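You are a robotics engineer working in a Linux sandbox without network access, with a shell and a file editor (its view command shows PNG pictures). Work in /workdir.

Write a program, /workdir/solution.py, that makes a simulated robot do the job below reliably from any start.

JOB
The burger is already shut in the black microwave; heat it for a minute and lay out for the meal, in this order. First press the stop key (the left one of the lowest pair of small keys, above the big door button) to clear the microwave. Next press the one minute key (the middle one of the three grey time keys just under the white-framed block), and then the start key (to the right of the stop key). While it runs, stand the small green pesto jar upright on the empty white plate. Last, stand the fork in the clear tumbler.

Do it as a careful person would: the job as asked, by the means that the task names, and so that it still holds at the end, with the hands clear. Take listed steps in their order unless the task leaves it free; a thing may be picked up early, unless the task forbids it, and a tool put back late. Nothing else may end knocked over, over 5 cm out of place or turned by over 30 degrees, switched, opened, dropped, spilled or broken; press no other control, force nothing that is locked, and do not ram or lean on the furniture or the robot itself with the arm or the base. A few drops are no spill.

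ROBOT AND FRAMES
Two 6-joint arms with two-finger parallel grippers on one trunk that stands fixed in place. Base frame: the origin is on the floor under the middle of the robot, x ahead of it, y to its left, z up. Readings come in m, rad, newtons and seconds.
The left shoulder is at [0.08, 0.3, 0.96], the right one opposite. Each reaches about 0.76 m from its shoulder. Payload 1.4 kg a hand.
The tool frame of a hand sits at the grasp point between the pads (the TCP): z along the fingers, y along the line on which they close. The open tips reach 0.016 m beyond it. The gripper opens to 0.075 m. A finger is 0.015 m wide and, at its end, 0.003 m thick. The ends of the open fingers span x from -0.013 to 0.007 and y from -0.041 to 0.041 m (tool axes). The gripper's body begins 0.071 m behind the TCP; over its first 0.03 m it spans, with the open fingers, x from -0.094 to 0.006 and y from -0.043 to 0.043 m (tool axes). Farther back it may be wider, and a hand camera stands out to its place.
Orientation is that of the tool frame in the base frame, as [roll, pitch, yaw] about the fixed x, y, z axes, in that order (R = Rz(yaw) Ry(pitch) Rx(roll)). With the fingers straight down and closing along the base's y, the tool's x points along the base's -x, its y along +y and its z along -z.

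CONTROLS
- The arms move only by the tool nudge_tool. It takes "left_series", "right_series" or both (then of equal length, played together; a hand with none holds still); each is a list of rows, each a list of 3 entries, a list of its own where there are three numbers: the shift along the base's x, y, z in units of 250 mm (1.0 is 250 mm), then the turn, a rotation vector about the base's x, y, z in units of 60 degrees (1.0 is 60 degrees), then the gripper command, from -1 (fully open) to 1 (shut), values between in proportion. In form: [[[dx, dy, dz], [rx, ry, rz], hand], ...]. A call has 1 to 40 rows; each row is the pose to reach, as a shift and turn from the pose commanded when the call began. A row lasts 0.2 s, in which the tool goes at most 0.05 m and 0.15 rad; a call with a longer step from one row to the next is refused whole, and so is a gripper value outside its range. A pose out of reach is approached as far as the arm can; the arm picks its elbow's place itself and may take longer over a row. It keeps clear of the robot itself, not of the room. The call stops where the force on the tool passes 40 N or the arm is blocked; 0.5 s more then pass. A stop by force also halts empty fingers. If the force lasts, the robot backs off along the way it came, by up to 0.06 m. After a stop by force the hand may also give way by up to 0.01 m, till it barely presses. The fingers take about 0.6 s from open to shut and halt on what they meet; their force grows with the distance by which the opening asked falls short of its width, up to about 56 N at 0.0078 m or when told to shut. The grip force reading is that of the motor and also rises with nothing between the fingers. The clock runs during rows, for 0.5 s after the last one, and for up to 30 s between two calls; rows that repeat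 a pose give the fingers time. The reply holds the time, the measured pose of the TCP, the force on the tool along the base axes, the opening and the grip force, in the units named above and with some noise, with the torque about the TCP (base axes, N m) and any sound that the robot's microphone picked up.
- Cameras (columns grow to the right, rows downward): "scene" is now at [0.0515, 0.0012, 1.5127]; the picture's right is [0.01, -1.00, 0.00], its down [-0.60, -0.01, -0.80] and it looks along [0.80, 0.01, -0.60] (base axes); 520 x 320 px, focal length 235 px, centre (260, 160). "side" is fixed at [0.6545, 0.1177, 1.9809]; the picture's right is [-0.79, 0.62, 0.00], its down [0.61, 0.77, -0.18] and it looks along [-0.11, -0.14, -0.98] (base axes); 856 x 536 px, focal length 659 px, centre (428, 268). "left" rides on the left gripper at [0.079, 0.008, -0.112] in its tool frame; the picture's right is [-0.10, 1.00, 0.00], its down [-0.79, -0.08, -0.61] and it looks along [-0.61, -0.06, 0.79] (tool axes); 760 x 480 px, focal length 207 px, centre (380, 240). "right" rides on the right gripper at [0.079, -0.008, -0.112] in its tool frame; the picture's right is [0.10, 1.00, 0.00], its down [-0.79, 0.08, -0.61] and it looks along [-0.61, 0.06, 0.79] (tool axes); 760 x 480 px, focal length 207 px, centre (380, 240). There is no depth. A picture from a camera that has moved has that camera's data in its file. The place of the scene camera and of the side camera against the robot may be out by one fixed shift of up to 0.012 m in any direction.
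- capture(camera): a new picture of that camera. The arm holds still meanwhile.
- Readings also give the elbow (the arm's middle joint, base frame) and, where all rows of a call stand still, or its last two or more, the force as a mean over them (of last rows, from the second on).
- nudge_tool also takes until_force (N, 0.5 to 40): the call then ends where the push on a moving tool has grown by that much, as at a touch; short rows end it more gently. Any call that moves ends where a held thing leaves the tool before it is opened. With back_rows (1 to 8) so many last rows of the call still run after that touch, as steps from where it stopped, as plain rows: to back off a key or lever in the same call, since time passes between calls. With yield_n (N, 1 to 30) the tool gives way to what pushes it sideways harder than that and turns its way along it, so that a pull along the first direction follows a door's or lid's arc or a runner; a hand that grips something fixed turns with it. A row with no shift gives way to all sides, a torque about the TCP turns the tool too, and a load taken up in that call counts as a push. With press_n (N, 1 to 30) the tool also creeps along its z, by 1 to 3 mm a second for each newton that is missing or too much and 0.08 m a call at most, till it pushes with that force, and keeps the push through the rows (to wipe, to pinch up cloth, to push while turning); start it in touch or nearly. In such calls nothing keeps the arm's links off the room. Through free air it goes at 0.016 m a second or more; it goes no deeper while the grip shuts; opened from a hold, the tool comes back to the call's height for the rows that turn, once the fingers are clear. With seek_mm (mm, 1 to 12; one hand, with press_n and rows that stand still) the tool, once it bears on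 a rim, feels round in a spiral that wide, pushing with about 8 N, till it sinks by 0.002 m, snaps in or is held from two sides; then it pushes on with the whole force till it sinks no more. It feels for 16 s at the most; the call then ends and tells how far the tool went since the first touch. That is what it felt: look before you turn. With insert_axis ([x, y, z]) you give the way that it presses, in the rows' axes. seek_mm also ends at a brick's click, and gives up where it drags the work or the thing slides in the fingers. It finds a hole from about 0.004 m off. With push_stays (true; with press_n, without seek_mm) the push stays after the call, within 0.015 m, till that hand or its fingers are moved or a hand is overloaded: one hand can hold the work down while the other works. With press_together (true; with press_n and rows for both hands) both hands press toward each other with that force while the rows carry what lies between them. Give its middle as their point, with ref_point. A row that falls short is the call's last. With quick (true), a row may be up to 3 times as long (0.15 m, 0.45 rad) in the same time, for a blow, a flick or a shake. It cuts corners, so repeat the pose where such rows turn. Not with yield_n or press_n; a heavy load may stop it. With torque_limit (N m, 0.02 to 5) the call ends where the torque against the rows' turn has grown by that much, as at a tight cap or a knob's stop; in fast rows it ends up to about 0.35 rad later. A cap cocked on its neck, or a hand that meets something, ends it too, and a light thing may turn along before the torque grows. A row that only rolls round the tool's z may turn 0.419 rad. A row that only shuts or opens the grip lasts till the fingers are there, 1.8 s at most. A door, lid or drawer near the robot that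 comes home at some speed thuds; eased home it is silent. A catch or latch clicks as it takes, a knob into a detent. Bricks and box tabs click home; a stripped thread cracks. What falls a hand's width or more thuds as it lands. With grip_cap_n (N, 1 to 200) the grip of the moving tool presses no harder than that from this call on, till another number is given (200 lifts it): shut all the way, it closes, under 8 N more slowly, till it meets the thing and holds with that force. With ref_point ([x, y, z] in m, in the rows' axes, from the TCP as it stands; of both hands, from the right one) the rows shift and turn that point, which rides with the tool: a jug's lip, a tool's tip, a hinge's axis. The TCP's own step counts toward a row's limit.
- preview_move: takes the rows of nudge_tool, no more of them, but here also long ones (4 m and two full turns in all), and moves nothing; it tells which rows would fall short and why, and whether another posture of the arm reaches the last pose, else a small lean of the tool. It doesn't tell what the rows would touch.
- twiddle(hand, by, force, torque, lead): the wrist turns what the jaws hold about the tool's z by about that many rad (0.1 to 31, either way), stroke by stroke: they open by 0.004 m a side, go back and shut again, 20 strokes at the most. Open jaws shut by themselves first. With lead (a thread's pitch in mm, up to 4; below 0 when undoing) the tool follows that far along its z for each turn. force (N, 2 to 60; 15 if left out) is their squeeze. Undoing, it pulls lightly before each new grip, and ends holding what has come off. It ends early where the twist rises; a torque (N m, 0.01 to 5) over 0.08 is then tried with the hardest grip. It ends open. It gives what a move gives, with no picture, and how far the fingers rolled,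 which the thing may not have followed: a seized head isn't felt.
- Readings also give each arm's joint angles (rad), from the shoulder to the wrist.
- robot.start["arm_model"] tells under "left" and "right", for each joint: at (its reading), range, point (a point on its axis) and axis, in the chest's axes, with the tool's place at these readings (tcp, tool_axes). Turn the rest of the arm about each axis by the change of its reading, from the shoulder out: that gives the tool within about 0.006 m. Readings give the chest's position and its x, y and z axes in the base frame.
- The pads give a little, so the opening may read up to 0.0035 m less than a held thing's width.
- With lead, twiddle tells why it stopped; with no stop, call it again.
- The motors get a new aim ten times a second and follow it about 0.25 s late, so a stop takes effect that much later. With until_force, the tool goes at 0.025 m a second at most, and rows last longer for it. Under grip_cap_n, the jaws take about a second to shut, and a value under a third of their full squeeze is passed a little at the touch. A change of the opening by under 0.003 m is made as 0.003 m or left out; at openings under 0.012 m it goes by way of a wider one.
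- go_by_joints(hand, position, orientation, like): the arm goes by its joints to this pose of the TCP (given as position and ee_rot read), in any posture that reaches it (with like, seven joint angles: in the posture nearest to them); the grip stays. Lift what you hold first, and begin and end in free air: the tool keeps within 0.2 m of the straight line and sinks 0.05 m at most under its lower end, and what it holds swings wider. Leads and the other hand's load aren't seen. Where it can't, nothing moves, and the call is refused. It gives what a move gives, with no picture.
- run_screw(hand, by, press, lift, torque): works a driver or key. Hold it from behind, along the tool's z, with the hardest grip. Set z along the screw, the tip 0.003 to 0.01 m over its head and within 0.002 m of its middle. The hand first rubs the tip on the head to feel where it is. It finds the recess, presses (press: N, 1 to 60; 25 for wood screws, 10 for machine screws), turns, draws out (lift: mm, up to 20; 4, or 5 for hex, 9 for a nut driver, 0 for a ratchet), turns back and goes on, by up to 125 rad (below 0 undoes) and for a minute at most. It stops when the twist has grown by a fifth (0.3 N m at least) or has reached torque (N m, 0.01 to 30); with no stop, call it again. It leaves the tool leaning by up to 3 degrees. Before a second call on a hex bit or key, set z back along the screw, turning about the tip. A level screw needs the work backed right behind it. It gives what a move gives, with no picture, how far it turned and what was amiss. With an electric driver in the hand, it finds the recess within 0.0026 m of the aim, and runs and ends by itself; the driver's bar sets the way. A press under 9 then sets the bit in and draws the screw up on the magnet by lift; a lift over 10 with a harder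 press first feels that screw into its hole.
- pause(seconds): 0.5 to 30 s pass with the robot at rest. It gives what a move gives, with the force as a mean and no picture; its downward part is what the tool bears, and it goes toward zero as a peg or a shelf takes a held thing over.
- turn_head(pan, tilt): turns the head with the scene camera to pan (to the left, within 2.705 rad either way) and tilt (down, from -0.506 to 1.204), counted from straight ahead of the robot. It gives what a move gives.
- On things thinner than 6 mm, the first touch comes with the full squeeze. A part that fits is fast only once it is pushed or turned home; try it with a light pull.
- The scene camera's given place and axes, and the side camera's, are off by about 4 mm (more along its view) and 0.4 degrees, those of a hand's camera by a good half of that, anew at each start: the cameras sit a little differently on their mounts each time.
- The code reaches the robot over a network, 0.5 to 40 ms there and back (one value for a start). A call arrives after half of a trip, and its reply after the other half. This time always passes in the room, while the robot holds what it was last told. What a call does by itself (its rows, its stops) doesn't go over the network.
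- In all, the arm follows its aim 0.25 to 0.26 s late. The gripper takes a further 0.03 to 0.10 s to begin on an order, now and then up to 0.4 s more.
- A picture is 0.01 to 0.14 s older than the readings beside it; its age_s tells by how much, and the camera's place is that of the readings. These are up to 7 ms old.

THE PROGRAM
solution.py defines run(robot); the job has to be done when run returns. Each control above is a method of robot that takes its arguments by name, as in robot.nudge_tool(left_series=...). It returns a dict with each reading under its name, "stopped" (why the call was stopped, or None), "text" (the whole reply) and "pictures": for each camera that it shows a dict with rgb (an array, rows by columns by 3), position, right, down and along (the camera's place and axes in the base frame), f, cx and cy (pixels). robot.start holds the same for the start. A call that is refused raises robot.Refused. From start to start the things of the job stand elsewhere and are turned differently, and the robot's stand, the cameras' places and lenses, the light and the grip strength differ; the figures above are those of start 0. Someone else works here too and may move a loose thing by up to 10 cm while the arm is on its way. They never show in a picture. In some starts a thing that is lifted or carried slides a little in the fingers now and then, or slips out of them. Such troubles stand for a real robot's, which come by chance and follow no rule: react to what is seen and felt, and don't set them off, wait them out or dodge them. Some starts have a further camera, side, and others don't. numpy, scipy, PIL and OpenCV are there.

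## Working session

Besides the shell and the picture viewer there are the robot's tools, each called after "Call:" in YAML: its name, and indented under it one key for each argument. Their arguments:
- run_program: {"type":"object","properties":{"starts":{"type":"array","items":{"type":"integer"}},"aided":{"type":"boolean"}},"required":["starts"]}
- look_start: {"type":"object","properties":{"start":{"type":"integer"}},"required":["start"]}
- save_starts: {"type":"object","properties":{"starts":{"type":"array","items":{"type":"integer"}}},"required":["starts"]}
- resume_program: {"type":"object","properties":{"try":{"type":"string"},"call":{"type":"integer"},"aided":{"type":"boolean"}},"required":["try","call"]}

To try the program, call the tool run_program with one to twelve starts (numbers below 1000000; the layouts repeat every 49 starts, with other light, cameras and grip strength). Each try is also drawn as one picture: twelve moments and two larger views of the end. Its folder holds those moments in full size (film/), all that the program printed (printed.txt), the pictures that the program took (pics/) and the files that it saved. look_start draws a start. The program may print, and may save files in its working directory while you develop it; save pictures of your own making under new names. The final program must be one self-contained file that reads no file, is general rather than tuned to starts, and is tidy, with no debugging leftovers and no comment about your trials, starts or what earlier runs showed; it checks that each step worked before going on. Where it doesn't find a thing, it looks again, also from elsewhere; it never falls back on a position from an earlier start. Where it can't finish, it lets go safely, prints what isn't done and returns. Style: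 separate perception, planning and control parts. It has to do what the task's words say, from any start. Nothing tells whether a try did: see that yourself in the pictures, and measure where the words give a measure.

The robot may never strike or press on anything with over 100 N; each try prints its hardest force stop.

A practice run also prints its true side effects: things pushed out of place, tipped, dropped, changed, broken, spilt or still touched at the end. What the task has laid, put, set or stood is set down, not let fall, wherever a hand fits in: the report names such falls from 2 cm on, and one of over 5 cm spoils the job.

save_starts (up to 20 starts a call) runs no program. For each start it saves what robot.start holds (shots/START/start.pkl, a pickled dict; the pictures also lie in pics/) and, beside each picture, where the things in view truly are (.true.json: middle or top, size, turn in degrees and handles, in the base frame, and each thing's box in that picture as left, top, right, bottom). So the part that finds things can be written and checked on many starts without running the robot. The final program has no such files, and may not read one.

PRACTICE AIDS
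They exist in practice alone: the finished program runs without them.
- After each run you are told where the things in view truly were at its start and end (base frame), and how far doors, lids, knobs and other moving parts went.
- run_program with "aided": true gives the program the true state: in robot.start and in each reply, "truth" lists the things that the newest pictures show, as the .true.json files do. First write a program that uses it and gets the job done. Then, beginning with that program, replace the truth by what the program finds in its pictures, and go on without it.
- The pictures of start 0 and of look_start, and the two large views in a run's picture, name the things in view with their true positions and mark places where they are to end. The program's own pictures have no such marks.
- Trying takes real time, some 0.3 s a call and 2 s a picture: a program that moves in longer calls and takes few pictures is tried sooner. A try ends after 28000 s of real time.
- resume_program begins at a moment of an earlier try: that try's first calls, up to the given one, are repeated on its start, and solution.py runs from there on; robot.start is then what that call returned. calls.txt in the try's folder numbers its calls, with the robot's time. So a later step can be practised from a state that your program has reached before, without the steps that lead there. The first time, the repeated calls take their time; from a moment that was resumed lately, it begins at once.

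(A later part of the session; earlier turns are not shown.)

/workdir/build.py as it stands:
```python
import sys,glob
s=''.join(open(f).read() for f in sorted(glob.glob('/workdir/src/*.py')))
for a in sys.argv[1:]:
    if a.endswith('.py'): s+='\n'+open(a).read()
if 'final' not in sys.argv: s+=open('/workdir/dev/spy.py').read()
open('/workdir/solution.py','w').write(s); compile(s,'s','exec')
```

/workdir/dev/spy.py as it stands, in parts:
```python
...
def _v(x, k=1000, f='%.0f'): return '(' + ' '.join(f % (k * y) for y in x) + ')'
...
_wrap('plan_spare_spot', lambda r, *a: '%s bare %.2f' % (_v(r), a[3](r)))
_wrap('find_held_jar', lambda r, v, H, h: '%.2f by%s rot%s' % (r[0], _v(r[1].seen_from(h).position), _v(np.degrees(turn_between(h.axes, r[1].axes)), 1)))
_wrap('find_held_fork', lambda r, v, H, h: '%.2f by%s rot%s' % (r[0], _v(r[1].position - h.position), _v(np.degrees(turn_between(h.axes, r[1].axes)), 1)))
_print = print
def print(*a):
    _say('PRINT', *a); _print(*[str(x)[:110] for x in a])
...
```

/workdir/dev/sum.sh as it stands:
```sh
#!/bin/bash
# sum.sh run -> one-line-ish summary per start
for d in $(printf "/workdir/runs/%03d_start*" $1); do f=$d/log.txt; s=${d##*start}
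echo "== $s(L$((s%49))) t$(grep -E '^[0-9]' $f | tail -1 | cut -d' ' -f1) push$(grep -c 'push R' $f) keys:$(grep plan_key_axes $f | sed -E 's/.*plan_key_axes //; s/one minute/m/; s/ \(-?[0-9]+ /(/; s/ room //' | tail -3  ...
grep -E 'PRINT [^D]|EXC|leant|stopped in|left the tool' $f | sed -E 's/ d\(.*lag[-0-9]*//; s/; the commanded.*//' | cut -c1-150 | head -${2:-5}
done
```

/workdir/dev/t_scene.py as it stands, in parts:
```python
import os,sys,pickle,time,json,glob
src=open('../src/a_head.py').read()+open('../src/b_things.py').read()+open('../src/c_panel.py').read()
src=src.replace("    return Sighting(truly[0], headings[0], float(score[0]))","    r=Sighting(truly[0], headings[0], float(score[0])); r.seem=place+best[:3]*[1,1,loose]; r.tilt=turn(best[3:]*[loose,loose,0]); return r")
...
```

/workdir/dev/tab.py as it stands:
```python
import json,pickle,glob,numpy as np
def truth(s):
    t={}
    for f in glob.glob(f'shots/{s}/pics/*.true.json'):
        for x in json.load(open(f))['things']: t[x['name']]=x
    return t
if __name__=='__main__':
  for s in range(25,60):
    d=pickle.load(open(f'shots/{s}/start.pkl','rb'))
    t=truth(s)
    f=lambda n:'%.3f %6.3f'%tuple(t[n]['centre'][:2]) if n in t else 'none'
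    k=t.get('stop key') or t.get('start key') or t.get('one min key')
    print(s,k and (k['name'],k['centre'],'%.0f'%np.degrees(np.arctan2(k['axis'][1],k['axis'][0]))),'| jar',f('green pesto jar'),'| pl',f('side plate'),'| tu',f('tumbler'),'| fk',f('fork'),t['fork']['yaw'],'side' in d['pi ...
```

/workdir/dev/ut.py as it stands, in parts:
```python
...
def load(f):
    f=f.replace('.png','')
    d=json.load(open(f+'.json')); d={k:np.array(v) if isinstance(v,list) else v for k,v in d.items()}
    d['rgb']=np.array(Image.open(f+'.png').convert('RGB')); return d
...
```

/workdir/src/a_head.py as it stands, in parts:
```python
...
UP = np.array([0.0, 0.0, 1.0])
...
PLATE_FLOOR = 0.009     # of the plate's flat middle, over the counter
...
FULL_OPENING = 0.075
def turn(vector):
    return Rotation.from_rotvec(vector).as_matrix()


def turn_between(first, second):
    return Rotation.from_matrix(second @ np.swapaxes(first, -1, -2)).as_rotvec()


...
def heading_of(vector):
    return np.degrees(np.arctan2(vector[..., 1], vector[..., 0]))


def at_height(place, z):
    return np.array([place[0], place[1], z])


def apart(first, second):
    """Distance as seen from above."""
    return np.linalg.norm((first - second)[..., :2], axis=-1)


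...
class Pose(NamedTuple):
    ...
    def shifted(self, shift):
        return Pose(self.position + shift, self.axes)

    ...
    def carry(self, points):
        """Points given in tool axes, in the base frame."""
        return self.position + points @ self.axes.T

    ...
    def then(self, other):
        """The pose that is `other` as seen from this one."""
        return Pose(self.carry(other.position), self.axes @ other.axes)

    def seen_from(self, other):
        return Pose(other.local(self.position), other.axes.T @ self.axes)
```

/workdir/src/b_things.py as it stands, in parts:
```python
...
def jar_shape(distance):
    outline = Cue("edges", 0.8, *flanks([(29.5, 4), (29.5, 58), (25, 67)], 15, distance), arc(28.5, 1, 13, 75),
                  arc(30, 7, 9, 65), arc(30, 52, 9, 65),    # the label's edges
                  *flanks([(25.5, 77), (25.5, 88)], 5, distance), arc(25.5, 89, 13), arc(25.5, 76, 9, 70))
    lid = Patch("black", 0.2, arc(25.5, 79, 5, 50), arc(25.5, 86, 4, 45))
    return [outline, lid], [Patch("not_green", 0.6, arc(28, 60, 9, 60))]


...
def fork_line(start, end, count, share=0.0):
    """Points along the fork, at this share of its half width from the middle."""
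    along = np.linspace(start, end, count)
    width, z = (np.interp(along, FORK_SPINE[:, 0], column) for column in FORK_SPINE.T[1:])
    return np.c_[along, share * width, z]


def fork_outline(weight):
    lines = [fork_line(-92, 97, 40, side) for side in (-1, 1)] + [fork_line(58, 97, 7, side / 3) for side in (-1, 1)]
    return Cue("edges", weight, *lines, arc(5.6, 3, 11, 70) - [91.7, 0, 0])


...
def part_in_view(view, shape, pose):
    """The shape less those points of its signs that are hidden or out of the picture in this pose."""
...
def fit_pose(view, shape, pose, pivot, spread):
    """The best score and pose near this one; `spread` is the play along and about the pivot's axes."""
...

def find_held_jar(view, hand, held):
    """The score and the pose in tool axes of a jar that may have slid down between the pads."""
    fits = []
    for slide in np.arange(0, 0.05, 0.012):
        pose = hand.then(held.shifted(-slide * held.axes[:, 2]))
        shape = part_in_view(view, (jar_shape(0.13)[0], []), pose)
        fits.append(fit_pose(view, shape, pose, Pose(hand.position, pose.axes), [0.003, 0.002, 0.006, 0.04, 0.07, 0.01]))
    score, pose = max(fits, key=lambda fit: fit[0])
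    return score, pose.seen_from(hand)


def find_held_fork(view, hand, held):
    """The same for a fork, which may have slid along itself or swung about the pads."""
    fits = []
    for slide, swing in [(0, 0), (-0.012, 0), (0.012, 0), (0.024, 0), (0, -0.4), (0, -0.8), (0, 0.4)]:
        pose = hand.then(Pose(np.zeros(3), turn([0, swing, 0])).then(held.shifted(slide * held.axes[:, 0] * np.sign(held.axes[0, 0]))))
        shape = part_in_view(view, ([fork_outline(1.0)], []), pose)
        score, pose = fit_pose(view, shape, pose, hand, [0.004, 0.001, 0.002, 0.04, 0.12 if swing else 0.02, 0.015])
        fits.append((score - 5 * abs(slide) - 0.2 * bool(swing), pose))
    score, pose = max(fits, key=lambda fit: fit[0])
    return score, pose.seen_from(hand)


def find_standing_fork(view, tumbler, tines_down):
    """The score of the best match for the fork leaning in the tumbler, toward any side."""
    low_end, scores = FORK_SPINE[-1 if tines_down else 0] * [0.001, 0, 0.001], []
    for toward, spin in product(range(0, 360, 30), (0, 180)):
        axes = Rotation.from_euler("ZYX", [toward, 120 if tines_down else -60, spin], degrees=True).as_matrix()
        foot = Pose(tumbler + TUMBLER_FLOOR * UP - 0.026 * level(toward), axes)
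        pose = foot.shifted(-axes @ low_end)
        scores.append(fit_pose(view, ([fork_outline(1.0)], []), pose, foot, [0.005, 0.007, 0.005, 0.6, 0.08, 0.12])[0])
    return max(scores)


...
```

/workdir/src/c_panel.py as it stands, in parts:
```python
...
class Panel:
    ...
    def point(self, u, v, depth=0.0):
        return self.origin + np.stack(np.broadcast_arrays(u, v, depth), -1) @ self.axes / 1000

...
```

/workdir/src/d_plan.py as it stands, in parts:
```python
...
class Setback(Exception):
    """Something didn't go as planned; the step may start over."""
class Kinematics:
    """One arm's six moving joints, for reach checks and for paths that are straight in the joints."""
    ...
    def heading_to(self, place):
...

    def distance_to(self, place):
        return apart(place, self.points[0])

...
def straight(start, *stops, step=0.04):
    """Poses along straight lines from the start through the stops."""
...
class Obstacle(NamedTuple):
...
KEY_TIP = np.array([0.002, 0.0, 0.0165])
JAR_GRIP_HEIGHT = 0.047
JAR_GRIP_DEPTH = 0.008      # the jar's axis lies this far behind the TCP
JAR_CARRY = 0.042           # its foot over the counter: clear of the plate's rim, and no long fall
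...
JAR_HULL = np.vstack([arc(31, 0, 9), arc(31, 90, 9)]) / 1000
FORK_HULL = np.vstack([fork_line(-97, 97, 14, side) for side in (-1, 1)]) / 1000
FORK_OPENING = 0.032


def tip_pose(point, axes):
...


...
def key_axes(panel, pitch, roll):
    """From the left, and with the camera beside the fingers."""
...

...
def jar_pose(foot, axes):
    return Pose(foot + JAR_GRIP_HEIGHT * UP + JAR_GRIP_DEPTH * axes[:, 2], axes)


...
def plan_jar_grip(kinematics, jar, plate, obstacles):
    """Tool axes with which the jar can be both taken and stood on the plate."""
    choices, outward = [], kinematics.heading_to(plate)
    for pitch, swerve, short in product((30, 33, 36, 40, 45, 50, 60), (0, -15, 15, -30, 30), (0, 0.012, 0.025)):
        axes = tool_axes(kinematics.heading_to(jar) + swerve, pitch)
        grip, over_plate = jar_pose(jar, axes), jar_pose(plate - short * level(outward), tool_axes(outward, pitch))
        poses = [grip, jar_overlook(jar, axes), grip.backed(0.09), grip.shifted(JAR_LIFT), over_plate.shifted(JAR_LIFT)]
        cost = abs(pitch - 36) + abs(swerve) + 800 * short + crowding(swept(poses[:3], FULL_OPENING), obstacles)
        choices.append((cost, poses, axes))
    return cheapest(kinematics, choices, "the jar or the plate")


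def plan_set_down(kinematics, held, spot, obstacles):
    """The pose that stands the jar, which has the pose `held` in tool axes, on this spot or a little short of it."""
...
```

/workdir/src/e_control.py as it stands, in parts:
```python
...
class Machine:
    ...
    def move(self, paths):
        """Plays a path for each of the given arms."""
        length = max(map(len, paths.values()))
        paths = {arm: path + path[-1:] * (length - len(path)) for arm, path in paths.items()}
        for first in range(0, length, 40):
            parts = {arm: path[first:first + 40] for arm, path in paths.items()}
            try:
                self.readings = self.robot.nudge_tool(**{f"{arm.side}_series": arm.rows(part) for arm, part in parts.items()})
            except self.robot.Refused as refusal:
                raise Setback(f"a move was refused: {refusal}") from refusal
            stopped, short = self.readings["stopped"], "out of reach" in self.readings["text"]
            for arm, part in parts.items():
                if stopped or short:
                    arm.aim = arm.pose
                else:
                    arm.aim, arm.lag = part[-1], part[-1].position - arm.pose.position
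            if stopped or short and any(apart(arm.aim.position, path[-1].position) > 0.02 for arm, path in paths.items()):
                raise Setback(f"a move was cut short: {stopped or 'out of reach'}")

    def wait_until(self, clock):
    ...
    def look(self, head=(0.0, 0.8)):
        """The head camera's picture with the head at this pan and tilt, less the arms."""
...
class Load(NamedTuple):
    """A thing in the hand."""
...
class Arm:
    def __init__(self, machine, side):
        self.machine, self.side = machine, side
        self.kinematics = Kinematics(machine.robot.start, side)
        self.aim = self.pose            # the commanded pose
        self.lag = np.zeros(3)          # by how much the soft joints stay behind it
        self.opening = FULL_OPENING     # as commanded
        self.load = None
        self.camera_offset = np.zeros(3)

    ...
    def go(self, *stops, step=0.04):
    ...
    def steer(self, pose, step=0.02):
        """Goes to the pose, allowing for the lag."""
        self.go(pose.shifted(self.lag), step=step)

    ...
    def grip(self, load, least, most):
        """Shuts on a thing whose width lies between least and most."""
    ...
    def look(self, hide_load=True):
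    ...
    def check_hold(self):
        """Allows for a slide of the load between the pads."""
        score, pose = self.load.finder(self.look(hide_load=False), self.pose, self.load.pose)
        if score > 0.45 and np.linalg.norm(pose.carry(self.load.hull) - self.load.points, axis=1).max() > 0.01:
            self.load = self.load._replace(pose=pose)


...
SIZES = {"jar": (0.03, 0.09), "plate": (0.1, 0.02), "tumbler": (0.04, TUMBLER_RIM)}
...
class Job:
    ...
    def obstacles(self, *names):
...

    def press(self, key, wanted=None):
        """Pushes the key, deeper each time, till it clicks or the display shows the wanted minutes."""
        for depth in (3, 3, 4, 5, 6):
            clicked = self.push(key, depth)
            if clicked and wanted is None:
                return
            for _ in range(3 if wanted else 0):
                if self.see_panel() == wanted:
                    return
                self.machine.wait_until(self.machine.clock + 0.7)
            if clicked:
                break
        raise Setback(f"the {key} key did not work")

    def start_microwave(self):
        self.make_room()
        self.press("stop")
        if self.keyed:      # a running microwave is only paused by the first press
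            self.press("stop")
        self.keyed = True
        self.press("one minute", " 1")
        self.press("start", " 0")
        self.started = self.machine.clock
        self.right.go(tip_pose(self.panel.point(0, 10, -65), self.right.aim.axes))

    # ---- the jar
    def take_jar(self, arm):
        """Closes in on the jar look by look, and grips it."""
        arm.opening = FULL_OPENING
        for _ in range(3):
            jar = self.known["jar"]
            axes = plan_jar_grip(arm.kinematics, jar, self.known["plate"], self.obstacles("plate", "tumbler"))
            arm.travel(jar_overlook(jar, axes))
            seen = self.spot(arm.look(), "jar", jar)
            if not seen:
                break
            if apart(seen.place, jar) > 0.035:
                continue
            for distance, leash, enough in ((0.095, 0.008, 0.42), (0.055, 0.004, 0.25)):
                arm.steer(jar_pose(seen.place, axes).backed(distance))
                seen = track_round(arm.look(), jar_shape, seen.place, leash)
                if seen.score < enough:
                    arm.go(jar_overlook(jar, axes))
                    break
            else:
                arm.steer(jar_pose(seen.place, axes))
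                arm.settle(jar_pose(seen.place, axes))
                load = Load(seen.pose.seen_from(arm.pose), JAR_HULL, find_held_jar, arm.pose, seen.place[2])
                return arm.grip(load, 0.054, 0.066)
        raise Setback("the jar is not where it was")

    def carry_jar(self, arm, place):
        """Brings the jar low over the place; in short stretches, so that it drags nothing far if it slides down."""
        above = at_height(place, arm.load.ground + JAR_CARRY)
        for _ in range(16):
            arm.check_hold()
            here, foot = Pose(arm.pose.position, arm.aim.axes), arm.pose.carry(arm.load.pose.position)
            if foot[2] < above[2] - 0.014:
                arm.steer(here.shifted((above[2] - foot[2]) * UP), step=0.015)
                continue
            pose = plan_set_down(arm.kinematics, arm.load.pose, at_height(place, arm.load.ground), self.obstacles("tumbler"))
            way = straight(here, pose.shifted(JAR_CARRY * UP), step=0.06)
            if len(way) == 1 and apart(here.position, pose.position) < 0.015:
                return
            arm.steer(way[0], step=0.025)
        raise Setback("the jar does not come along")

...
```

```bash
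cd /workdir; cat > dev/ed.py <<'E'
class F:
    def __init__(s,p): s.p='/workdir/'+p; s.s=open(s.p).read()
    def __enter__(s): return s
    def __exit__(s,t,*a):
        if t is None: open(s.p,'w').write(s.s)
    def sub(s,old,new):
        assert s.s.count(old)==1,(s.s.count(old),old); s.s=s.s.replace(old,new)
    def block(s,a,b,new):
        i=s.s.index(a); j=s.s.index(b,i+1); s.s=s.s[:i]+new+s.s[j:]
E
PYTHONPATH=dev python - <<'E'
from ed import F
with F('src/b_things.py') as f:
    f.block('def find_held_jar(','def find_standing_fork(','''def find_held_jar(view, hand, held):
    """The pose in tool axes of a jar that was held at `held` and may have slid down between the pads."""
    fits = []
    for slide in np.arange(0, 0.05, 0.012):
        pose = hand.then(held.shifted(-slide * held.axes[:, 2]))
        shape = part_in_view(view, (jar_shape(0.13)[0], []), pose)
        fits.append(fit_pose(view, shape, pose, Pose(hand.position, pose.axes), [0.003, 0.002, 0.006, 0.04, 0.05, 0.01]))
    score, pose = max(fits, key=lambda fit: fit[0])
    slide = pose.seen_from(hand.then(held)).position[2]
    return held.shifted(slide * held.axes[:, 2]) if score > 0.4 and abs(slide) > 0.005 else held


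def find_held_fork(view, hand, held):
    """The same for a fork, which may have slid along itself or swung about the pads."""
    fits = []
    for slide, swing in [(0, 0), (-0.012, 0), (0.012, 0), (0.024, 0), (0, -0.4), (0, -0.8), (0, 0.4)]:
        pose = hand.then(Pose(np.zeros(3), turn([0, swing, 0])).then(held.shifted(slide * held.axes[:, 0] * np.sign(held.axes[0, 0]))))
        shape = part_in_view(view, ([fork_outline(1.0)], []), pose)
        score, pose = fit_pose(view, shape, pose, hand, [0.004, 0.001, 0.002, 0.04, 0.12 if swing else 0.02, 0.015])
        fits.append((score - 5 * abs(slide) - 0.2 * bool(swing), pose.seen_from(hand)))
    score, pose = max(fits, key=lambda fit: fit[0])
    return pose if score > 0.45 and np.abs(pose.carry(FORK_HULL) - held.carry(FORK_HULL)).max() > 0.01 else held


''')
    f.sub('''def fork_outline(''','''FORK_HULL = np.vstack([fork_line(-97, 97, 14, side) for side in (-1, 1)]) / 1000


def fork_outline(''')
with F('src/d_plan.py') as f:
    f.sub("FORK_HULL = np.vstack([fork_line(-97, 97, 14, side) for side in (-1, 1)]) / 1000\n","")
    f.sub("JAR_GRIP_HEIGHT = 0.047\n","")
    f.sub('''    return Pose(foot + JAR_GRIP_HEIGHT * UP + JAR_GRIP_DEPTH * axes[:, 2], axes)''','''    """The grip: well below the jar's shoulder, as far as that leaves the camera clear of the counter."""
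    height = np.clip(0.027 - axes[2] @ (0.095, 0, -0.098), 0.037, 0.05)
    return Pose(foot + height * UP + JAR_GRIP_DEPTH * axes[:, 2], axes)''')
    f.sub("product((30, 33, 36, 40, 45, 50, 60)","product((30, 33, 36, 39, 42, 46, 52, 60)")
    f.sub("cost = abs(pitch - 36) + abs(swerve) + 800","cost = abs(pitch - 42) + abs(swerve) + 800")
with F('src/e_control.py') as f:
    f.sub('''                    arm.aim, arm.lag = part[-1], part[-1].position - arm.pose.position
''','''                    arm.aim = part[-1]
                    arm.lag, arm.droop = arm.aim.position - arm.pose.position, arm.aim.axes @ arm.pose.axes.T
''')
    f.sub('''        self.opening = FULL_OPENING     # as''','''        self.droop = np.eye(3)          # the same for the turn
        self.opening = FULL_OPENING     # as''')
    f.sub("self.go(pose.shifted(self.lag), step=step)","self.go(Pose(pose.position + self.lag, self.droop @ pose.axes), step=step)")
    f.block("        score, pose = self.load.finder(","\n\n# ====",'''        self.load = self.load._replace(pose=self.load.finder(self.look(hide_load=False), self.pose, self.load.pose))
''')
    f.sub('''                load = Load(seen.pose.seen_from(arm.pose), JAR_HULL, find_held_jar, arm.pose, seen.place[2])
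                return arm.grip(load, 0.054, 0.066)''','''                held = seen.pose.seen_from(arm.pose)
                held = Pose(held.position * (1, 0, 1), held.axes)
                return arm.grip(Load(held, JAR_HULL, find_held_jar, arm.pose, seen.place[2]), 0.054, 0.066)''')
    f.block('''            here, foot = Pose(arm''','''        raise Setback("the jar does not''','''            here, low = arm.pose, arm.load.ground + JAR_CARRY - arm.pose.carry(arm.load.pose.position)[2]
            goal = plan_set_down(arm.kinematics, arm.load.pose, at_height(place, arm.load.ground), self.obstacles("tumbler"))
            if low > 0.014:
                arm.steer(here.shifted(low * UP), step=0.015)
            elif apart(here.position, goal.position) > 0.015:
                stop = straight(here, goal, step=0.06)[0]
                arm.steer(Pose(at_height(stop.position, goal.position[2] + JAR_CARRY), stop.axes), step=0.025)
            else:
                return
''')
    f.sub("        above = at_height(place, arm.load.ground + JAR_CARRY)\n","")
    f.sub('''                self.machine.wait_until(self.machine.clock + 0.7)
''','''                self.leave_keys()
''')
    f.sub("    def press(self",'''    def leave_keys(self):
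        self.right.go(tip_pose(self.panel.point(0, 10, -55), key_axes(self.panel, 14, 95)))

    def press(self''')
    f.sub("        self.right.go(tip_pose(self.panel.point(0, 10, -65), self.right.aim.axes))\n","        self.leave_keys()\n")
with F('dev/spy.py') as f:
    f.sub("""'%.2f by%s rot%s' % (r[0], _v(r[1].seen_from(h).position), _v(np.degrees(turn_between(h.axes, r[1].axes)), 1)))""","""r is not h and 'SLID by%s' % _v(r.seen_from(h).position))""")
    f.sub("""'%.2f by%s rot%s' % (r[0], _v(r[1].position - h.position), _v(np.degrees(turn_between(h.axes, r[1].axes)), 1)))""","""r is not h and 'SLID by%s rot%s' % (_v(r.position - h.position), _v(np.degrees(turn_between(h.axes, r.axes)), 1)))""")
E
sed -i 's/PRINT \[^D\]|EXC/PRINT [^D]|SLID|EXC/' dev/sum.sh; python build.py; cat dev/t_plan.py | head -30
```

```text
import sys,pickle,time,glob; sys.path[:0]=['/workdir','/workdir/dev']
exec(''.join(open(f).read() for f in sorted(glob.glob('/workdir/src/*.py'))))
from tab import truth
out=[]
for s in range(49):
    d=pickle.load(open(f'shots/{s}/start.pkl','rb')); T=truth(s); L,R=Kinematics(d,'left'),Kinematics(d,'right')
    P={k:at_height(T[n]['centre'],.9) for k,n in dict(jar='green pesto jar',plate='side plate',tumbler='tumbler',fork='fork').items()}
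    ob=lambda *n:[Obstacle(P[k],*SIZES[k]) for k in n]
    t=time.time(); o=f'{s} '
    try:
        for k,n in (('stop','stop key'),('one minute','one min key'),('start','start key')):
            if n in T: 
                pan=upright_panel(np.array(T[n]['centre']),-16); pan=upright_panel(pan.point(-KEYS[k][0],-KEYS[k][1]),-16); break
        h=R.heading_to(pan.origin); a=tip_pose(pan.origin-.14*level(h)+.05*UP,tool_axes(h-20,20,95))
        for k in KEYS:
            p=plan_key_pitch(R,a,pan,k,ob('jar','plate')); Q=straight(a,key_pose(pan,k,p,54),key_pose(pan,k,p,0)); c=crowding(np.vstack([swept(Q,0),R.wrist(Q)]),ob('jar','plate')); a=key_pose(pan,k,p,30); o+='%d%s,'%(p,'(%.0f)'%(25-c/3) if c else '')
        o+='e%.1f '%R.solve([key_pose(pan,k,p,0)])[0][0,2]
        l,r=(max(K.distance_to(P[n]) for n in('jar','plate')) for K in (L,R)); K=L if r>max(.6,l+.02) else R
        a=plan_jar_grip(K,P['jar'],P['plate'],ob('plate','tumbler')); o+='%s%.0f sw%.0f '%('L' if K is L else 'R',-np.degrees(np.arcsin(a[2,2])),heading_of(a[:,2])-K.heading_to(P['jar']))
        p=plan_set_down(K,Pose(P['jar'],turn([0,0,1.])).seen_from(jar_pose(P['jar'],a)),P['plate'],ob('tumbler')); o+='off%.0f '%(1000*apart(p.position-at_height(.008*p.axes[:,2],0),P['plate']))
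        P['jar']=P['plate']; f=Sighting(P['fork'],T['fork']['yaw'],1); g=plan_fork_grip(L,f,ob('tumbler','jar','plate')); p=g.pose(f)
        o+='%s t%d l%d '%('T' if g.tines_down else 'H',g.tilt,g.lean)
        e,q=plan_insertion(L,f.pose.seen_from(p).carry(FORK_HULL),P['tumbler'],ob('jar','plate')); o+='low%.0f p%.0f sw%.0f'%(1000*q.carry(hand_points(0))[:,2].min()-900,-np.degrees(np.arcsin(q.axes[2,2])),heading_of(q.axes[:,2])-L.heading_to(P['tumbler']))
        if not L.reaches([[tumbler_overlook(L,P['tumbler'])]])[0]: o+=' OVL!'
    except Setback as e: o+=str(e)
    out.append(o.replace(' sw0','').replace(' sw-0','').replace('off0 ','').replace(' t0 l0',''))
for i in range(25): print('%-62s'%out[i],out[i+25] if i<24 else '')
print(time.time()-t)
```

```bash
cd /workdir; sed -i 's/for _ in range(16):/for _ in range(24):/' src/e_control.py; python build.py; cat > dev/t_plan.py <<'E'
import sys,pickle,time,glob; sys.path[:0]=['/workdir','/workdir/dev']
exec(''.join(open(f).read() for f in sorted(glob.glob('/workdir/src/*.py'))))
from tab import truth
out=[]
for s in range(49):
    d=pickle.load(open(f'shots/{s}/start.pkl','rb')); T=truth(s); L,R=Kinematics(d,'left'),Kinematics(d,'right')
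    P={k:at_height(T[n]['centre'],.9) for k,n in dict(jar='green pesto jar',plate='side plate',tumbler='tumbler',fork='fork').items()}
    ob=lambda *n:[Obstacle(P[k],*SIZES[k]) for k in n]
    o=f'{s}:'
    try:
        l,r=(max(K.distance_to(P[n]) for n in('jar','plate')) for K in (L,R)); K=L if r>max(.6,l+.02) else R
        a=plan_jar_grip(K,P['jar'],P['plate'],ob('plate','tumbler')); g=jar_pose(P['jar'],a); o+='%s%.0f sw%.0f'%('L' if K is L else '',-np.degrees(np.arcsin(a[2,2])),heading_of(a[:,2])-K.heading_to(P['jar']))
        p=plan_set_down(K,Pose(P['jar'],turn([0,0,1.])).seen_from(g),P['plate']+PLATE_FLOOR*UP,ob('tumbler')); o+=' off%.0f'%(1000*apart(p.position-at_height(.008*p.axes[:,2],0),P['plate']))
    except Setback as e: o+=str(e)
    out.append(o.replace(' sw0','').replace(' sw-0','').replace(' off0',''))
print(' | '.join(out))
E
OMP_NUM_THREADS=1 python dev/t_plan.py
```

```text
0:42 | 1:42 | 2:42 | 3:42 | 4:42 | 5:42 | 6:42 | 7:42 | 8:39 | 9:42 | 10:42 | 11:42 | 12:42 | 13:42 | 14:42 | 15:L42 | 16:42 | 17:36 | 18:42 | 19:42 | 20:42 | 21:42 | 22:42 | 23:42 | 24:42 | 25:42 | 26:33 | 27:42 | 28:42 | 29:42 | 30:42 | 31:42 | 32:42 | 33:42 | 34:42 | 35:36 | 36:42 | 37:42 | 38:42 | 39:42 | 40:42 | 41:42 | 42:42 | 43:42 | 44:42 | 45:42 | 46:42 | 47:42 | 48:L42
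```

Call:
run_program:
  starts: [165,180,201,202,203,206,207,211]
  aided: true

```text
start 165: the program ran to its end; ended at 113 s after 120 calls; force stops 0; side effects: none; picture: runs/015_start165/film.png
truly, at the start (base frame, m): stop key middle [0.804, -0.389, 0.976], slid to -0.0 (shut 0.0, open 0.001); one min key middle [0.798, -0.409, 1.046], slid to -0.0 (shut 0.0, open 0.001); start key middle [0.793, -0.427, 0.977], slid to -0.0 (shut 0.0, open 0.001); green pesto jar middle [0.599, -0.292, 0.943], turned -55.0 degrees; side plate middle [0.452, -0.055, 0.91], turned 4.0 degrees; fork middle [0.465, 0.192, 0.911], turned 112.0 degrees; tumbler middle [0.59, 0.11, 0.946], turned -90.0 degrees; lid middle [0.599, -0.292, 0.983], turned -55.0 degrees; top drawer middle [0.592, 0.367, 0.779], slid to 0.0 (shut 0.0, open 0.475); second drawer middle [0.592, 0.367, 0.635], slid to 0.0 (shut 0.0, open 0.475); right cupboard door middle [0.394, -0.235, 0.51], turned to 0.0 degrees (shut 0.0, open 108.0)
truly, at the end (base frame, m): stop key middle [0.804, -0.389, 0.976], slid to -0.0 (shut 0.0, open 0.001); one min key middle [0.798, -0.409, 1.046], slid to -0.0 (shut 0.0, open 0.001); start key middle [0.793, -0.427, 0.977], slid to -0.0 (shut 0.0, open 0.001); green pesto jar middle [0.457, -0.055, 0.949], turned -27.0 degrees; side plate middle [0.452, -0.055, 0.91], turned 4.0 degrees; fork middle [0.618, 0.099, 0.991], turned 161.0 degrees; tumbler middle [0.589, 0.11, 0.946], turned -90.0 degrees; lid middle [0.457, -0.055, 0.989], turned -27.0 degrees
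truly, parts that move: stop key slides from 0 (shut) to 1 (open) mm: -0 at the start, -0 to -0 on the way, -0 at the end; one min key slides from 0 (shut) to 1 (open) mm: -0 at the start, -0 to -0 on the way, -0 at the end; start key slides from 0 (shut) to 1 (open) mm: -0 at the start, -0 to -0 on the way, -0 at the end; top drawer slides from 0 (shut) to 475 (open) mm: 0 at the start, 0 to 0 on the way, 0 at the end; second drawer slides from 0 (shut) to 475 (open) mm: 0 at the start, 0 to 0 on the way, 0 at the end; right cupboard door turns from 0 (shut) to 108 (open) degrees: 0 at the start, 0 to 0 on the way, 0 at the end; pizza key slides from 0 (shut) to 1 (open) mm: -0 at the start, -0 to -0 on the way, -0 at the end; thaw by weight key slides from 0 (shut) to 1 (open) mm: -0 at the start, -0 to -0 on the way, -0 at the end
Done.

start 180: the program ran to its end; ended at 175 s after 175 calls; force stops 0; side effects: none; picture: runs/015_start180/film.png
truly, at the start (base frame, m): stop key middle [0.754, -0.389, 0.976], slid to -0.0 (shut 0.0, open 0.001); one min key middle [0.748, -0.409, 1.046], slid to -0.0 (shut 0.0, open 0.001); start key middle [0.743, -0.427, 0.977], slid to -0.0 (shut 0.0, open 0.001); green pesto jar middle [0.554, -0.357, 0.943], turned -111.0 degrees; side plate middle [0.517, -0.12, 0.91], turned 122.0 degrees; fork middle [0.361, 0.217, 0.911], turned 104.0 degrees; tumbler middle [0.553, 0.182, 0.946], turned 22.0 degrees; lid middle [0.554, -0.357, 0.983], turned -111.0 degrees; top drawer middle [0.542, 0.367, 0.779], slid to 0.0 (shut 0.0, open 0.475); microwave wall switch middle [0.666, -0.539, 1.046], turned to 10.0 degrees (shut -10.0, open 10.0); pasta bag middle [0.664, -0.509, 0.962], turned -180.0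 degrees; cheese slice middle [0.645, 0.54, 0.909]; cheese saucer middle [0.645, 0.54, 0.91], turned -90.0 degrees
truly, at the end (base frame, m): stop key middle [0.754, -0.389, 0.976], slid to -0.0 (shut 0.0, open 0.001); one min key middle [0.748, -0.409, 1.046], slid to -0.0 (shut 0.0, open 0.001); start key middle [0.743, -0.427, 0.977], slid to -0.0 (shut 0.0, open 0.001); green pesto jar middle [0.527, -0.116, 0.949], turned -85.0 degrees; side plate middle [0.517, -0.12, 0.91], turned 122.0 degrees; fork middle [0.583, 0.172, 0.99], turned 162.0 degrees; tumbler middle [0.553, 0.182, 0.946], turned 22.0 degrees; lid middle [0.527, -0.116, 0.989], turned -85.0 degrees; microwave wall switch middle [0.666, -0.539, 1.046], turned to 10.0 degrees (shut -10.0, open 10.0)
truly, parts that move: stop key slides from 0 (shut) to 1 (open) mm: -0 at the start, -0 to -0 on the way, -0 at the end; one min key slides from 0 (shut) to 1 (open) mm: -0 at the start, -0 to -0 on the way, -0 at the end; start key slides from 0 (shut) to 1 (open) mm: -0 at the start, -0 to -0 on the way, -0 at the end; top drawer slides from 0 (shut) to 475 (open) mm: 0 at the start, 0 to 0 on the way, 0 at the end; microwave wall switch turns from -10 (shut) to 10 (open) degrees: 10 at the start, 10 to 10 on the way, 10 at the end; pizza key slides from 0 (shut) to 1 (open) mm: -0 at the start, -0 to -0 on the way, -0 at the end; thaw by weight key slides from 0 (shut) to 1 (open) mm: -0 at the start, -0 to -0 on the way, -0 at the end; baked potato key slides from 0 (shut) to 1 (open) mm: -0 at the start, -0 to -0 on the way, -0 at the end
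Setback: the arm is held up on its way to the keys.
Setback: a move was cut short: stopped in row 4 (left hand): the held thing left the tool; the commanded pose 
Done.

start 201: the program ran to its end; ended at 119 s after 124 calls; force stops 0; side effects: none; picture: runs/015_start201/film.png
truly, at the start (base frame, m): stop key middle [0.804, -0.289, 0.976], slid to -0.0 (shut 0.0, open 0.001); one min key middle [0.798, -0.309, 1.046], slid to -0.0 (shut 0.0, open 0.001); start key middle [0.793, -0.327, 0.977], slid to -0.0 (shut 0.0, open 0.001); green pesto jar middle [0.535, -0.206, 0.943], turned -12.0 degrees; side plate middle [0.584, 0.013, 0.91], turned 82.0 degrees; fork middle [0.465, 0.367, 0.911], turned -30.0 degrees; tumbler middle [0.59, 0.24, 0.946], turned -37.0 degrees; lid middle [0.535, -0.206, 0.983], turned -12.0 degrees; top drawer middle [0.592, 0.467, 0.779], slid to 0.0 (shut 0.0, open 0.475); second drawer middle [0.592, 0.467, 0.635], slid to 0.0 (shut 0.0, open 0.475); right cupboard door middle [0.394, -0.135, 0.51], turned to 0.0 degrees (shut 0.0, open 108.0); pasta bag middle [0.714, -0.409, 0.962], turned -180.0 degrees
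truly, at the end (base frame, m): stop key middle [0.804, -0.289, 0.976], slid to -0.0 (shut 0.0, open 0.001); one min key middle [0.798, -0.309, 1.046], slid to -0.0 (shut 0.0, open 0.001); start key middle [0.793, -0.327, 0.977], slid to -0.0 (shut 0.0, open 0.001); green pesto jar middle [0.58, 0.015, 0.949], turned 7.0 degrees; side plate middle [0.584, 0.013, 0.91], turned 82.0 degrees; fork middle [0.619, 0.239, 0.988], turned -5.0 degrees; tumbler middle [0.59, 0.24, 0.946], turned -37.0 degrees
truly, parts that move: stop key slides from 0 (shut) to 1 (open) mm: -0 at the start, -0 to -0 on the way, -0 at the end; one min key slides from 0 (shut) to 1 (open) mm: -0 at the start, -0 to -0 on the way, -0 at the end; start key slides from 0 (shut) to 1 (open) mm: -0 at the start, -0 to -0 on the way, -0 at the end; top drawer slides from 0 (shut) to 475 (open) mm: 0 at the start, 0 to 0 on the way, 0 at the end; second drawer slides from 0 (shut) to 475 (open) mm: 0 at the start, 0 to 0 on the way, 0 at the end; right cupboard door turns from 0 (shut) to 108 (open) degrees: 0 at the start, 0 to 0 on the way, 0 at the end; thaw by weight key slides from 0 (shut) to 1 (open) mm: -0 at the start, -0 to -0 on the way, -0 at the end; pizza key slides from 0 (shut) to 1 (open) mm: -0 at the start, -0 to -0 on the way, -0 at the end
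Done.

start 202: the program ran to its end; ended at 110 s after 118 calls; force stops 0; side effects: none; picture: runs/015_start202/film.png
truly, at the start (base frame, m): green pesto jar middle [0.431, -0.316, 0.943], turned -122.0 degrees; side plate middle [0.493, -0.098, 0.91], turned 101.0 degrees; fork middle [0.415, 0.197, 0.911], turned 116.0 degrees; tumbler middle [0.538, 0.214, 0.946], turned 38.0 degrees; lid middle [0.431, -0.316, 0.983], turned -122.0 degrees; top drawer middle [0.592, 0.367, 0.779], slid to 0.0 (shut 0.0, open 0.475); second drawer middle [0.592, 0.367, 0.635], slid to 0.0 (shut 0.0, open 0.475); right cupboard door middle [0.394, -0.235, 0.51], turned to 0.0 degrees (shut 0.0, open 108.0)
truly, at the end (base frame, m): stop key middle [0.804, -0.389, 0.976], slid to -0.0 (shut 0.0, open 0.001); one min key middle [0.798, -0.409, 1.046], slid to -0.0 (shut 0.0, open 0.001); start key middle [0.793, -0.427, 0.977], slid to -0.0 (shut 0.0, open 0.001); green pesto jar middle [0.495, -0.097, 0.949], turned -96.0 degrees; side plate middle [0.493, -0.098, 0.91], turned 101.0 degrees; fork middle [0.569, 0.213, 0.991], turned 179.0 degrees; tumbler middle [0.538, 0.214, 0.946], turned 38.0 degrees; lid middle [0.495, -0.097, 0.989], turned -96.0 degrees
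truly, parts that move: top drawer slides from 0 (shut) to 475 (open) mm: 0 at the start, 0 to 0 on the way, 0 at the end; second drawer slides from 0 (shut) to 475 (open) mm: 0 at the start, 0 to 0 on the way, 0 at the end; right cupboard door turns from 0 (shut) to 108 (open) degrees: 0 at the start, 0 to 0 on the way, 0 at the end; stop key slides from 0 (shut) to 1 (open) mm: -0 at the start, -0 to -0 on the way, -0 at the end; one min key slides from 0 (shut) to 1 (open) mm: -0 at the start, -0 to -0 on the way, -0 at the end; start key slides from 0 (shut) to 1 (open) mm: -0 at the start, -0 to -0 on the way, -0 at the end; thaw by weight key slides from 0 (shut) to 1 (open) mm: -0 at the start, -0 to -0 on the way, -0 at the end; pizza key slides from 0 (shut) to 1 (open) mm: -0 at the start, -0 to -0 on the way, -0 at the end
Done.

start 203: the program ran to its end; ended at 111 s after 118 calls; force stops 0; side effects: none; picture: runs/015_start203/film.png
truly, at the start (base frame, m): stop key middle [0.804, -0.389, 0.976], slid to -0.0 (shut 0.0, open 0.001); one min key middle [0.798, -0.409, 1.046], slid to -0.0 (shut 0.0, open 0.001); start key middle [0.793, -0.427, 0.977], slid to -0.0 (shut 0.0, open 0.001); green pesto jar middle [0.56, -0.264, 0.943], turned -30.0 degrees; side plate middle [0.529, -0.1, 0.91], turned 94.0 degrees; fork middle [0.413, 0.224, 0.911], turned 109.0 degrees; tumbler middle [0.519, 0.111, 0.946], turned 173.0 degrees; lid middle [0.56, -0.264, 0.983], turned -30.0 degrees; top drawer middle [0.592, 0.367, 0.779], slid to 0.0 (shut 0.0, open 0.475); second drawer middle [0.592, 0.367, 0.635], slid to 0.0 (shut 0.0, open 0.475); right cupboard door middle [0.394, -0.235, 0.51], turned to 0.0 degrees (shut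 0.0, open 108.0)
truly, at the end (base frame, m): stop key middle [0.804, -0.389, 0.976], slid to -0.0 (shut 0.0, open 0.001); one min key middle [0.798, -0.409, 1.046], slid to -0.0 (shut 0.0, open 0.001); start key middle [0.793, -0.427, 0.977], slid to -0.0 (shut 0.0, open 0.001); green pesto jar middle [0.537, -0.097, 0.949], turned -10.0 degrees; side plate middle [0.529, -0.1, 0.91], turned 94.0 degrees; fork middle [0.546, 0.099, 0.989], turned -20.0 degrees; tumbler middle [0.519, 0.111, 0.946], turned 173.0 degrees; lid middle [0.537, -0.097, 0.989], turned -10.0 degrees
truly, parts that move: stop key slides from 0 (shut) to 1 (open) mm: -0 at the start, -0 to -0 on the way, -0 at the end; one min key slides from 0 (shut) to 1 (open) mm: -0 at the start, -0 to -0 on the way, -0 at the end; start key slides from 0 (shut) to 1 (open) mm: -0 at the start, -0 to -0 on the way, -0 at the end; top drawer slides from 0 (shut) to 475 (open) mm: 0 at the start, 0 to 0 on the way, 0 at the end; second drawer slides from 0 (shut) to 475 (open) mm: 0 at the start, 0 to 0 on the way, 0 at the end; right cupboard door turns from 0 (shut) to 108 (open) degrees: 0 at the start, 0 to 0 on the way, 0 at the end; thaw by weight key slides from 0 (shut) to 1 (open) mm: -0 at the start, -0 to -0 on the way, -0 at the end; pizza key slides from 0 (shut) to 1 (open) mm: -0 at the start, -0 to -0 on the way, -0 at the end
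Done.

start 206: the program ran to its end; ended at 111 s after 121 calls; force stops 0; side effects: none; picture: runs/015_start206/film.png
truly, at the start (base frame, m): stop key middle [0.804, -0.289, 0.976], slid to -0.0 (shut 0.0, open 0.001); one min key middle [0.798, -0.309, 1.046], slid to -0.0 (shut 0.0, open 0.001); start key middle [0.793, -0.327, 0.977], slid to -0.0 (shut 0.0, open 0.001); green pesto jar middle [0.453, -0.212, 0.943], turned 129.0 degrees; side plate middle [0.507, 0.004, 0.91], turned -5.0 degrees; fork middle [0.397, 0.286, 0.911], turned -114.0 degrees; tumbler middle [0.592, 0.337, 0.946], turned -25.0 degrees; lid middle [0.453, -0.212, 0.983], turned 128.0 degrees; top drawer middle [0.592, 0.467, 0.779], slid to 0.0 (shut 0.0, open 0.475); second drawer middle [0.592, 0.467, 0.635], slid to 0.0 (shut 0.0, open 0.475); right cupboard door middle [0.394, -0.135, 0.51], turned to 0.0 degrees (shut 0.0, open 108.0); pasta bag middle [0.714, -0.409, 0.962], turned -180.0 degrees
truly, at the end (base frame, m): stop key middle [0.804, -0.289, 0.976], slid to -0.0 (shut 0.0, open 0.001); one min key middle [0.798, -0.309, 1.046], slid to -0.0 (shut 0.0, open 0.001); start key middle [0.793, -0.327, 0.977], slid to -0.0 (shut 0.0, open 0.001); green pesto jar middle [0.507, 0.004, 0.949], turned 147.0 degrees; side plate middle [0.507, 0.004, 0.91], turned -5.0 degrees; fork middle [0.623, 0.338, 0.99], turned -176.0 degrees; tumbler middle [0.592, 0.337, 0.946], turned -24.0 degrees; lid middle [0.507, 0.004, 0.989], turned 147.0 degrees; microwave wall switch middle [0.716, -0.439, 1.046], turned to 10.0 degrees (shut -10.0, open 10.0)
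truly, parts that move: stop key slides from 0 (shut) to 1 (open) mm: -0 at the start, -0 to -0 on the way, -0 at the end; one min key slides from 0 (shut) to 1 (open) mm: -0 at the start, -0 to -0 on the way, -0 at the end; start key slides from 0 (shut) to 1 (open) mm: -0 at the start, -0 to -0 on the way, -0 at the end; top drawer slides from 0 (shut) to 475 (open) mm: 0 at the start, 0 to 0 on the way, 0 at the end; second drawer slides from 0 (shut) to 475 (open) mm: 0 at the start, 0 to 0 on the way, 0 at the end; right cupboard door turns from 0 (shut) to 108 (open) degrees: 0 at the start, 0 to 0 on the way, 0 at the end; pizza key slides from 0 (shut) to 1 (open) mm: -0 at the start, -0 to -0 on the way, -0 at the end; ready meal key slides from 0 (shut) to 1 (open) mm: -0 at the start, -0 to -0 on the way, -0 at the end
Done.

start 207: the program ran to its end; ended at 105 s after 116 calls; force stops 0; side effects: none; picture: runs/015_start207/film.png
truly, at the start (base frame, m): stop key middle [0.804, -0.289, 0.976], slid to -0.0 (shut 0.0, open 0.001); one min key middle [0.798, -0.309, 1.046], slid to -0.0 (shut 0.0, open 0.001); start key middle [0.793, -0.327, 0.977], slid to -0.0 (shut 0.0, open 0.001); green pesto jar middle [0.496, -0.171, 0.943], turned -30.0 degrees; side plate middle [0.527, 0.065, 0.91], turned 95.0 degrees; fork middle [0.451, 0.3, 0.911], turned 33.0 degrees; tumbler middle [0.61, 0.258, 0.946], turned 101.0 degrees; lid middle [0.496, -0.171, 0.983], turned -30.0 degrees; top drawer middle [0.592, 0.467, 0.779], slid to 0.0 (shut 0.0, open 0.475); second drawer middle [0.592, 0.467, 0.635], slid to 0.0 (shut 0.0, open 0.475); right cupboard door middle [0.394, -0.135, 0.51], turned to 0.0 degrees (shut 0.0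, open 108.0); pasta bag middle [0.714, -0.409, 0.962], turned -180.0 degrees
truly, at the end (base frame, m): stop key middle [0.804, -0.289, 0.976], slid to -0.0 (shut 0.0, open 0.001); one min key middle [0.798, -0.309, 1.046], slid to -0.0 (shut 0.0, open 0.001); start key middle [0.793, -0.327, 0.977], slid to -0.0 (shut 0.0, open 0.001); green pesto jar middle [0.526, 0.065, 0.949], turned -8.0 degrees; side plate middle [0.527, 0.065, 0.91], turned 95.0 degrees; fork middle [0.639, 0.256, 0.988], turned -4.0 degrees; tumbler middle [0.61, 0.258, 0.946], turned 101.0 degrees
truly, parts that move: stop key slides from 0 (shut) to 1 (open) mm: -0 at the start, -0 to -0 on the way, -0 at the end; one min key slides from 0 (shut) to 1 (open) mm: -0 at the start, -0 to -0 on the way, -0 at the end; start key slides from 0 (shut) to 1 (open) mm: -0 at the start, -0 to -0 on the way, -0 at the end; top drawer slides from 0 (shut) to 475 (open) mm: 0 at the start, 0 to 0 on the way, 0 at the end; second drawer slides from 0 (shut) to 475 (open) mm: 0 at the start, 0 to 0 on the way, 0 at the end; right cupboard door turns from 0 (shut) to 108 (open) degrees: 0 at the start, 0 to 0 on the way, 0 at the end; pizza key slides from 0 (shut) to 1 (open) mm: -0 at the start, -0 to -0 on the way, -0 at the end; thaw by weight key slides from 0 (shut) to 1 (open) mm: -0 at the start, -0 to -0 on the way, -0 at the end
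Done.

start 211: the program ran to its end; ended at 112 s after 116 calls; force stops 0; side effects: none; picture: runs/015_start211/film.png
truly, at the start (base frame, m): stop key middle [0.804, -0.289, 0.976], slid to -0.0 (shut 0.0, open 0.001); one min key middle [0.798, -0.309, 1.046], slid to -0.0 (shut 0.0, open 0.001); start key middle [0.793, -0.327, 0.977], slid to -0.0 (shut 0.0, open 0.001); green pesto jar middle [0.45, -0.123, 0.943], turned -154.0 degrees; side plate middle [0.583, 0.045, 0.91], turned -175.0 degrees; fork middle [0.543, 0.292, 0.911], turned -172.0 degrees; tumbler middle [0.59, 0.21, 0.946], turned -90.0 degrees; lid middle [0.45, -0.123, 0.983], turned -154.0 degrees; top drawer middle [0.592, 0.467, 0.779], slid to 0.0 (shut 0.0, open 0.475); second drawer middle [0.592, 0.467, 0.635], slid to 0.0 (shut 0.0, open 0.475); right cupboard door middle [0.394, -0.135, 0.51], turned to 0.0 degrees (shut 0.0, open 108.0); pasta bag middle [0.714, -0.409, 0.962], turned -180.0 degrees
truly, at the end (base frame, m): stop key middle [0.804, -0.289, 0.976], slid to -0.0 (shut 0.0, open 0.001); one min key middle [0.798, -0.309, 1.046], slid to -0.0 (shut 0.0, open 0.001); start key middle [0.793, -0.327, 0.977], slid to -0.0 (shut 0.0, open 0.001); green pesto jar middle [0.581, 0.046, 0.949], turned -132.0 degrees; side plate middle [0.583, 0.045, 0.91], turned -175.0 degrees; fork middle [0.62, 0.202, 0.99], turned 167.0 degrees; tumbler middle [0.59, 0.21, 0.946], turned -90.0 degrees
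truly, parts that move: stop key slides from 0 (shut) to 1 (open) mm: -0 at the start, -0 to -0 on the way, -0 at the end; one min key slides from 0 (shut) to 1 (open) mm: -0 at the start, -0 to -0 on the way, -0 at the end; start key slides from 0 (shut) to 1 (open) mm: -0 at the start, -0 to -0 on the way, -0 at the end; top drawer slides from 0 (shut) to 475 (open) mm: 0 at the start, 0 to 0 on the way, 0 at the end; second drawer slides from 0 (shut) to 475 (open) mm: 0 at the start, 0 to 0 on the way, 0 at the end; right cupboard door turns from 0 (shut) to 108 (open) degrees: 0 at the start, 0 to 0 on the way, 0 at the end; thaw by weight key slides from 0 (shut) to 1 (open) mm: -0 at the start, -0 to -0 on the way, -0 at the end; pizza key slides from 0 (shut) to 1 (open) mm: -0 at the start, -0 to -0 on the way, -0 at the end
Done.
```

```bash
cd /workdir; dev/sum.sh 15 4; n=$(grep -n "held up" runs/015_start180/log.txt | cut -d: -f1); sed -n "$((n-7)),$((n))p" runs/015_start180/log.txt | cut -c1-150;  n=$(grep -n "left the tool" runs/015_start180/log.txt | head -1| cut -d: -f1); sed -n "$((n-3)),$((n+3))p" runs/015_start180/log.txt | cut -c1-170
```

```text
== 165(L18) t112.5 push15 keys:stop(14 98)26 m(6 98)58 start(11 98)27   (True,30,0) stand 0.84
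== 180(L33) t175.1 push33 keys:stop(11 61)25 m(6 96)43 start(17 96)24   (True,0,0)(True,0,0) stand 0.75
30.1 press/push R n2 the right wrist leant on something, up to 8 N
PRINT Setback: the arm is held up on its way to the keys.
31.0 release/set_fingers R n2 the right wrist leant on something, up to 8 N
32.1 withdraw/steer R n3 the right wrist leant on something, up to 10 N
== 201(L5) t118.7 push15 keys:stop(20 98)31 m(8 98)46 start(17 98)26   (False,5,0)(False,15,0) stand 0.78
== 202(L6) t110.3 push15 keys:stop(10 74)25 m(8 94)45 start(13 94)24   (True,0,0) stand 0.66
== 203(L7) t111.0 push15 keys:stop(20 98)32 m(8 98)54 start(8 98)22   (False,0,0) stand 0.76
== 206(L10) t110.7 push14 keys:stop(7 96)24 m(5 96)60 start(8 96)24   (True,0,0) stand 0.75
   #26 find_held_jar SLID by(-0 0 -11)
   #27 find_held_jar SLID by(-0 0 -9)
   #28 find_held_jar SLID by(0 -0 10)
   #30 find_held_jar SLID by(0 -0 6)
== 207(L11) t105.3 push15 keys:stop(16 96)29 m(8 96)50 start(13 96)31   (False,0,5) stand 0.73
== 211(L15) t111.9 push16 keys:stop(10 92)42 m(11 92)86 start(10 92)75   (True,20,10) stand 0.79
   #44 find_held_fork SLID by(-1 1 6) rot(-2 -2 1)
27.8 press/push R n5 d(0.9 -15.5 -83.4) p(694.7 -409.5 1006.3) F(-6 1 2) w0 lag11
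   #18 track_panel 0.94 tip(13.5 55.7 -25.3) ' 1'
28.9 press/push R n2 d(11.3 -8.5 -10.5) p(707.3 -416.2 1012.1) F(-8 1 4) w0 lag28
   TRUE green pesto jar (560 -360 946) yaw -111.0 tilt 9 [0.898, 0.993]
   #19 track_panel 0.95 tip(15.7 48.5 -11.2) ' 1'
30.1 press/push R n2 d(5.5 -4.8 -17.4) p(713.7 -423.7 1026.3) F(-5 2 7) w0 lag59 the right wrist leant on something, up to 8 N
   TRUE green pesto jar (564 -364 947) yaw -110.0 tilt 15 [0.896, 0.998]
PRINT Setback: the arm is held up on its way to the keys.
123.6 take_fork/lower L n1 d(0.0 0.0 -6.0) p(372.5 184.3 917.7) F(4 -2 7) w32 lag11
124.3 take_fork/lower L n1 d(0.0 0.0 -6.0) p(372.8 184.8 917.1) F(4 -2 11) w32 lag17
125.4 grip/set_fingers L n2 d(0.0 0.0 0.0) p(372.5 184.3 917.1) F(4 -3 9) w8 lag17
126.9 stand_fork/take_fork L n4 d(0.2 2.4 55.8) p(370.6 186.6 949.9) F(0 -1 -2) w0 lag-6 in(30 -5 39) tilt0/p89 stopped in row 4 (left hand): the held thing left the tool
PRINT Setback: a move was cut short: stopped in row 4 (left hand): the held thing left the tool; the commanded pose is now the measured one.
127.8 release/set_fingers L n2 d(0.0 0.0 0.0) p(370.7 186.3 949.7) F(1 -0 -0) w0 lag-0
128.9 withdraw/steer L n3 d(0.9 -0.8 60.0) p(369.8 186.4 1011.1) F(-6 4 -4) w0 lag1
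```

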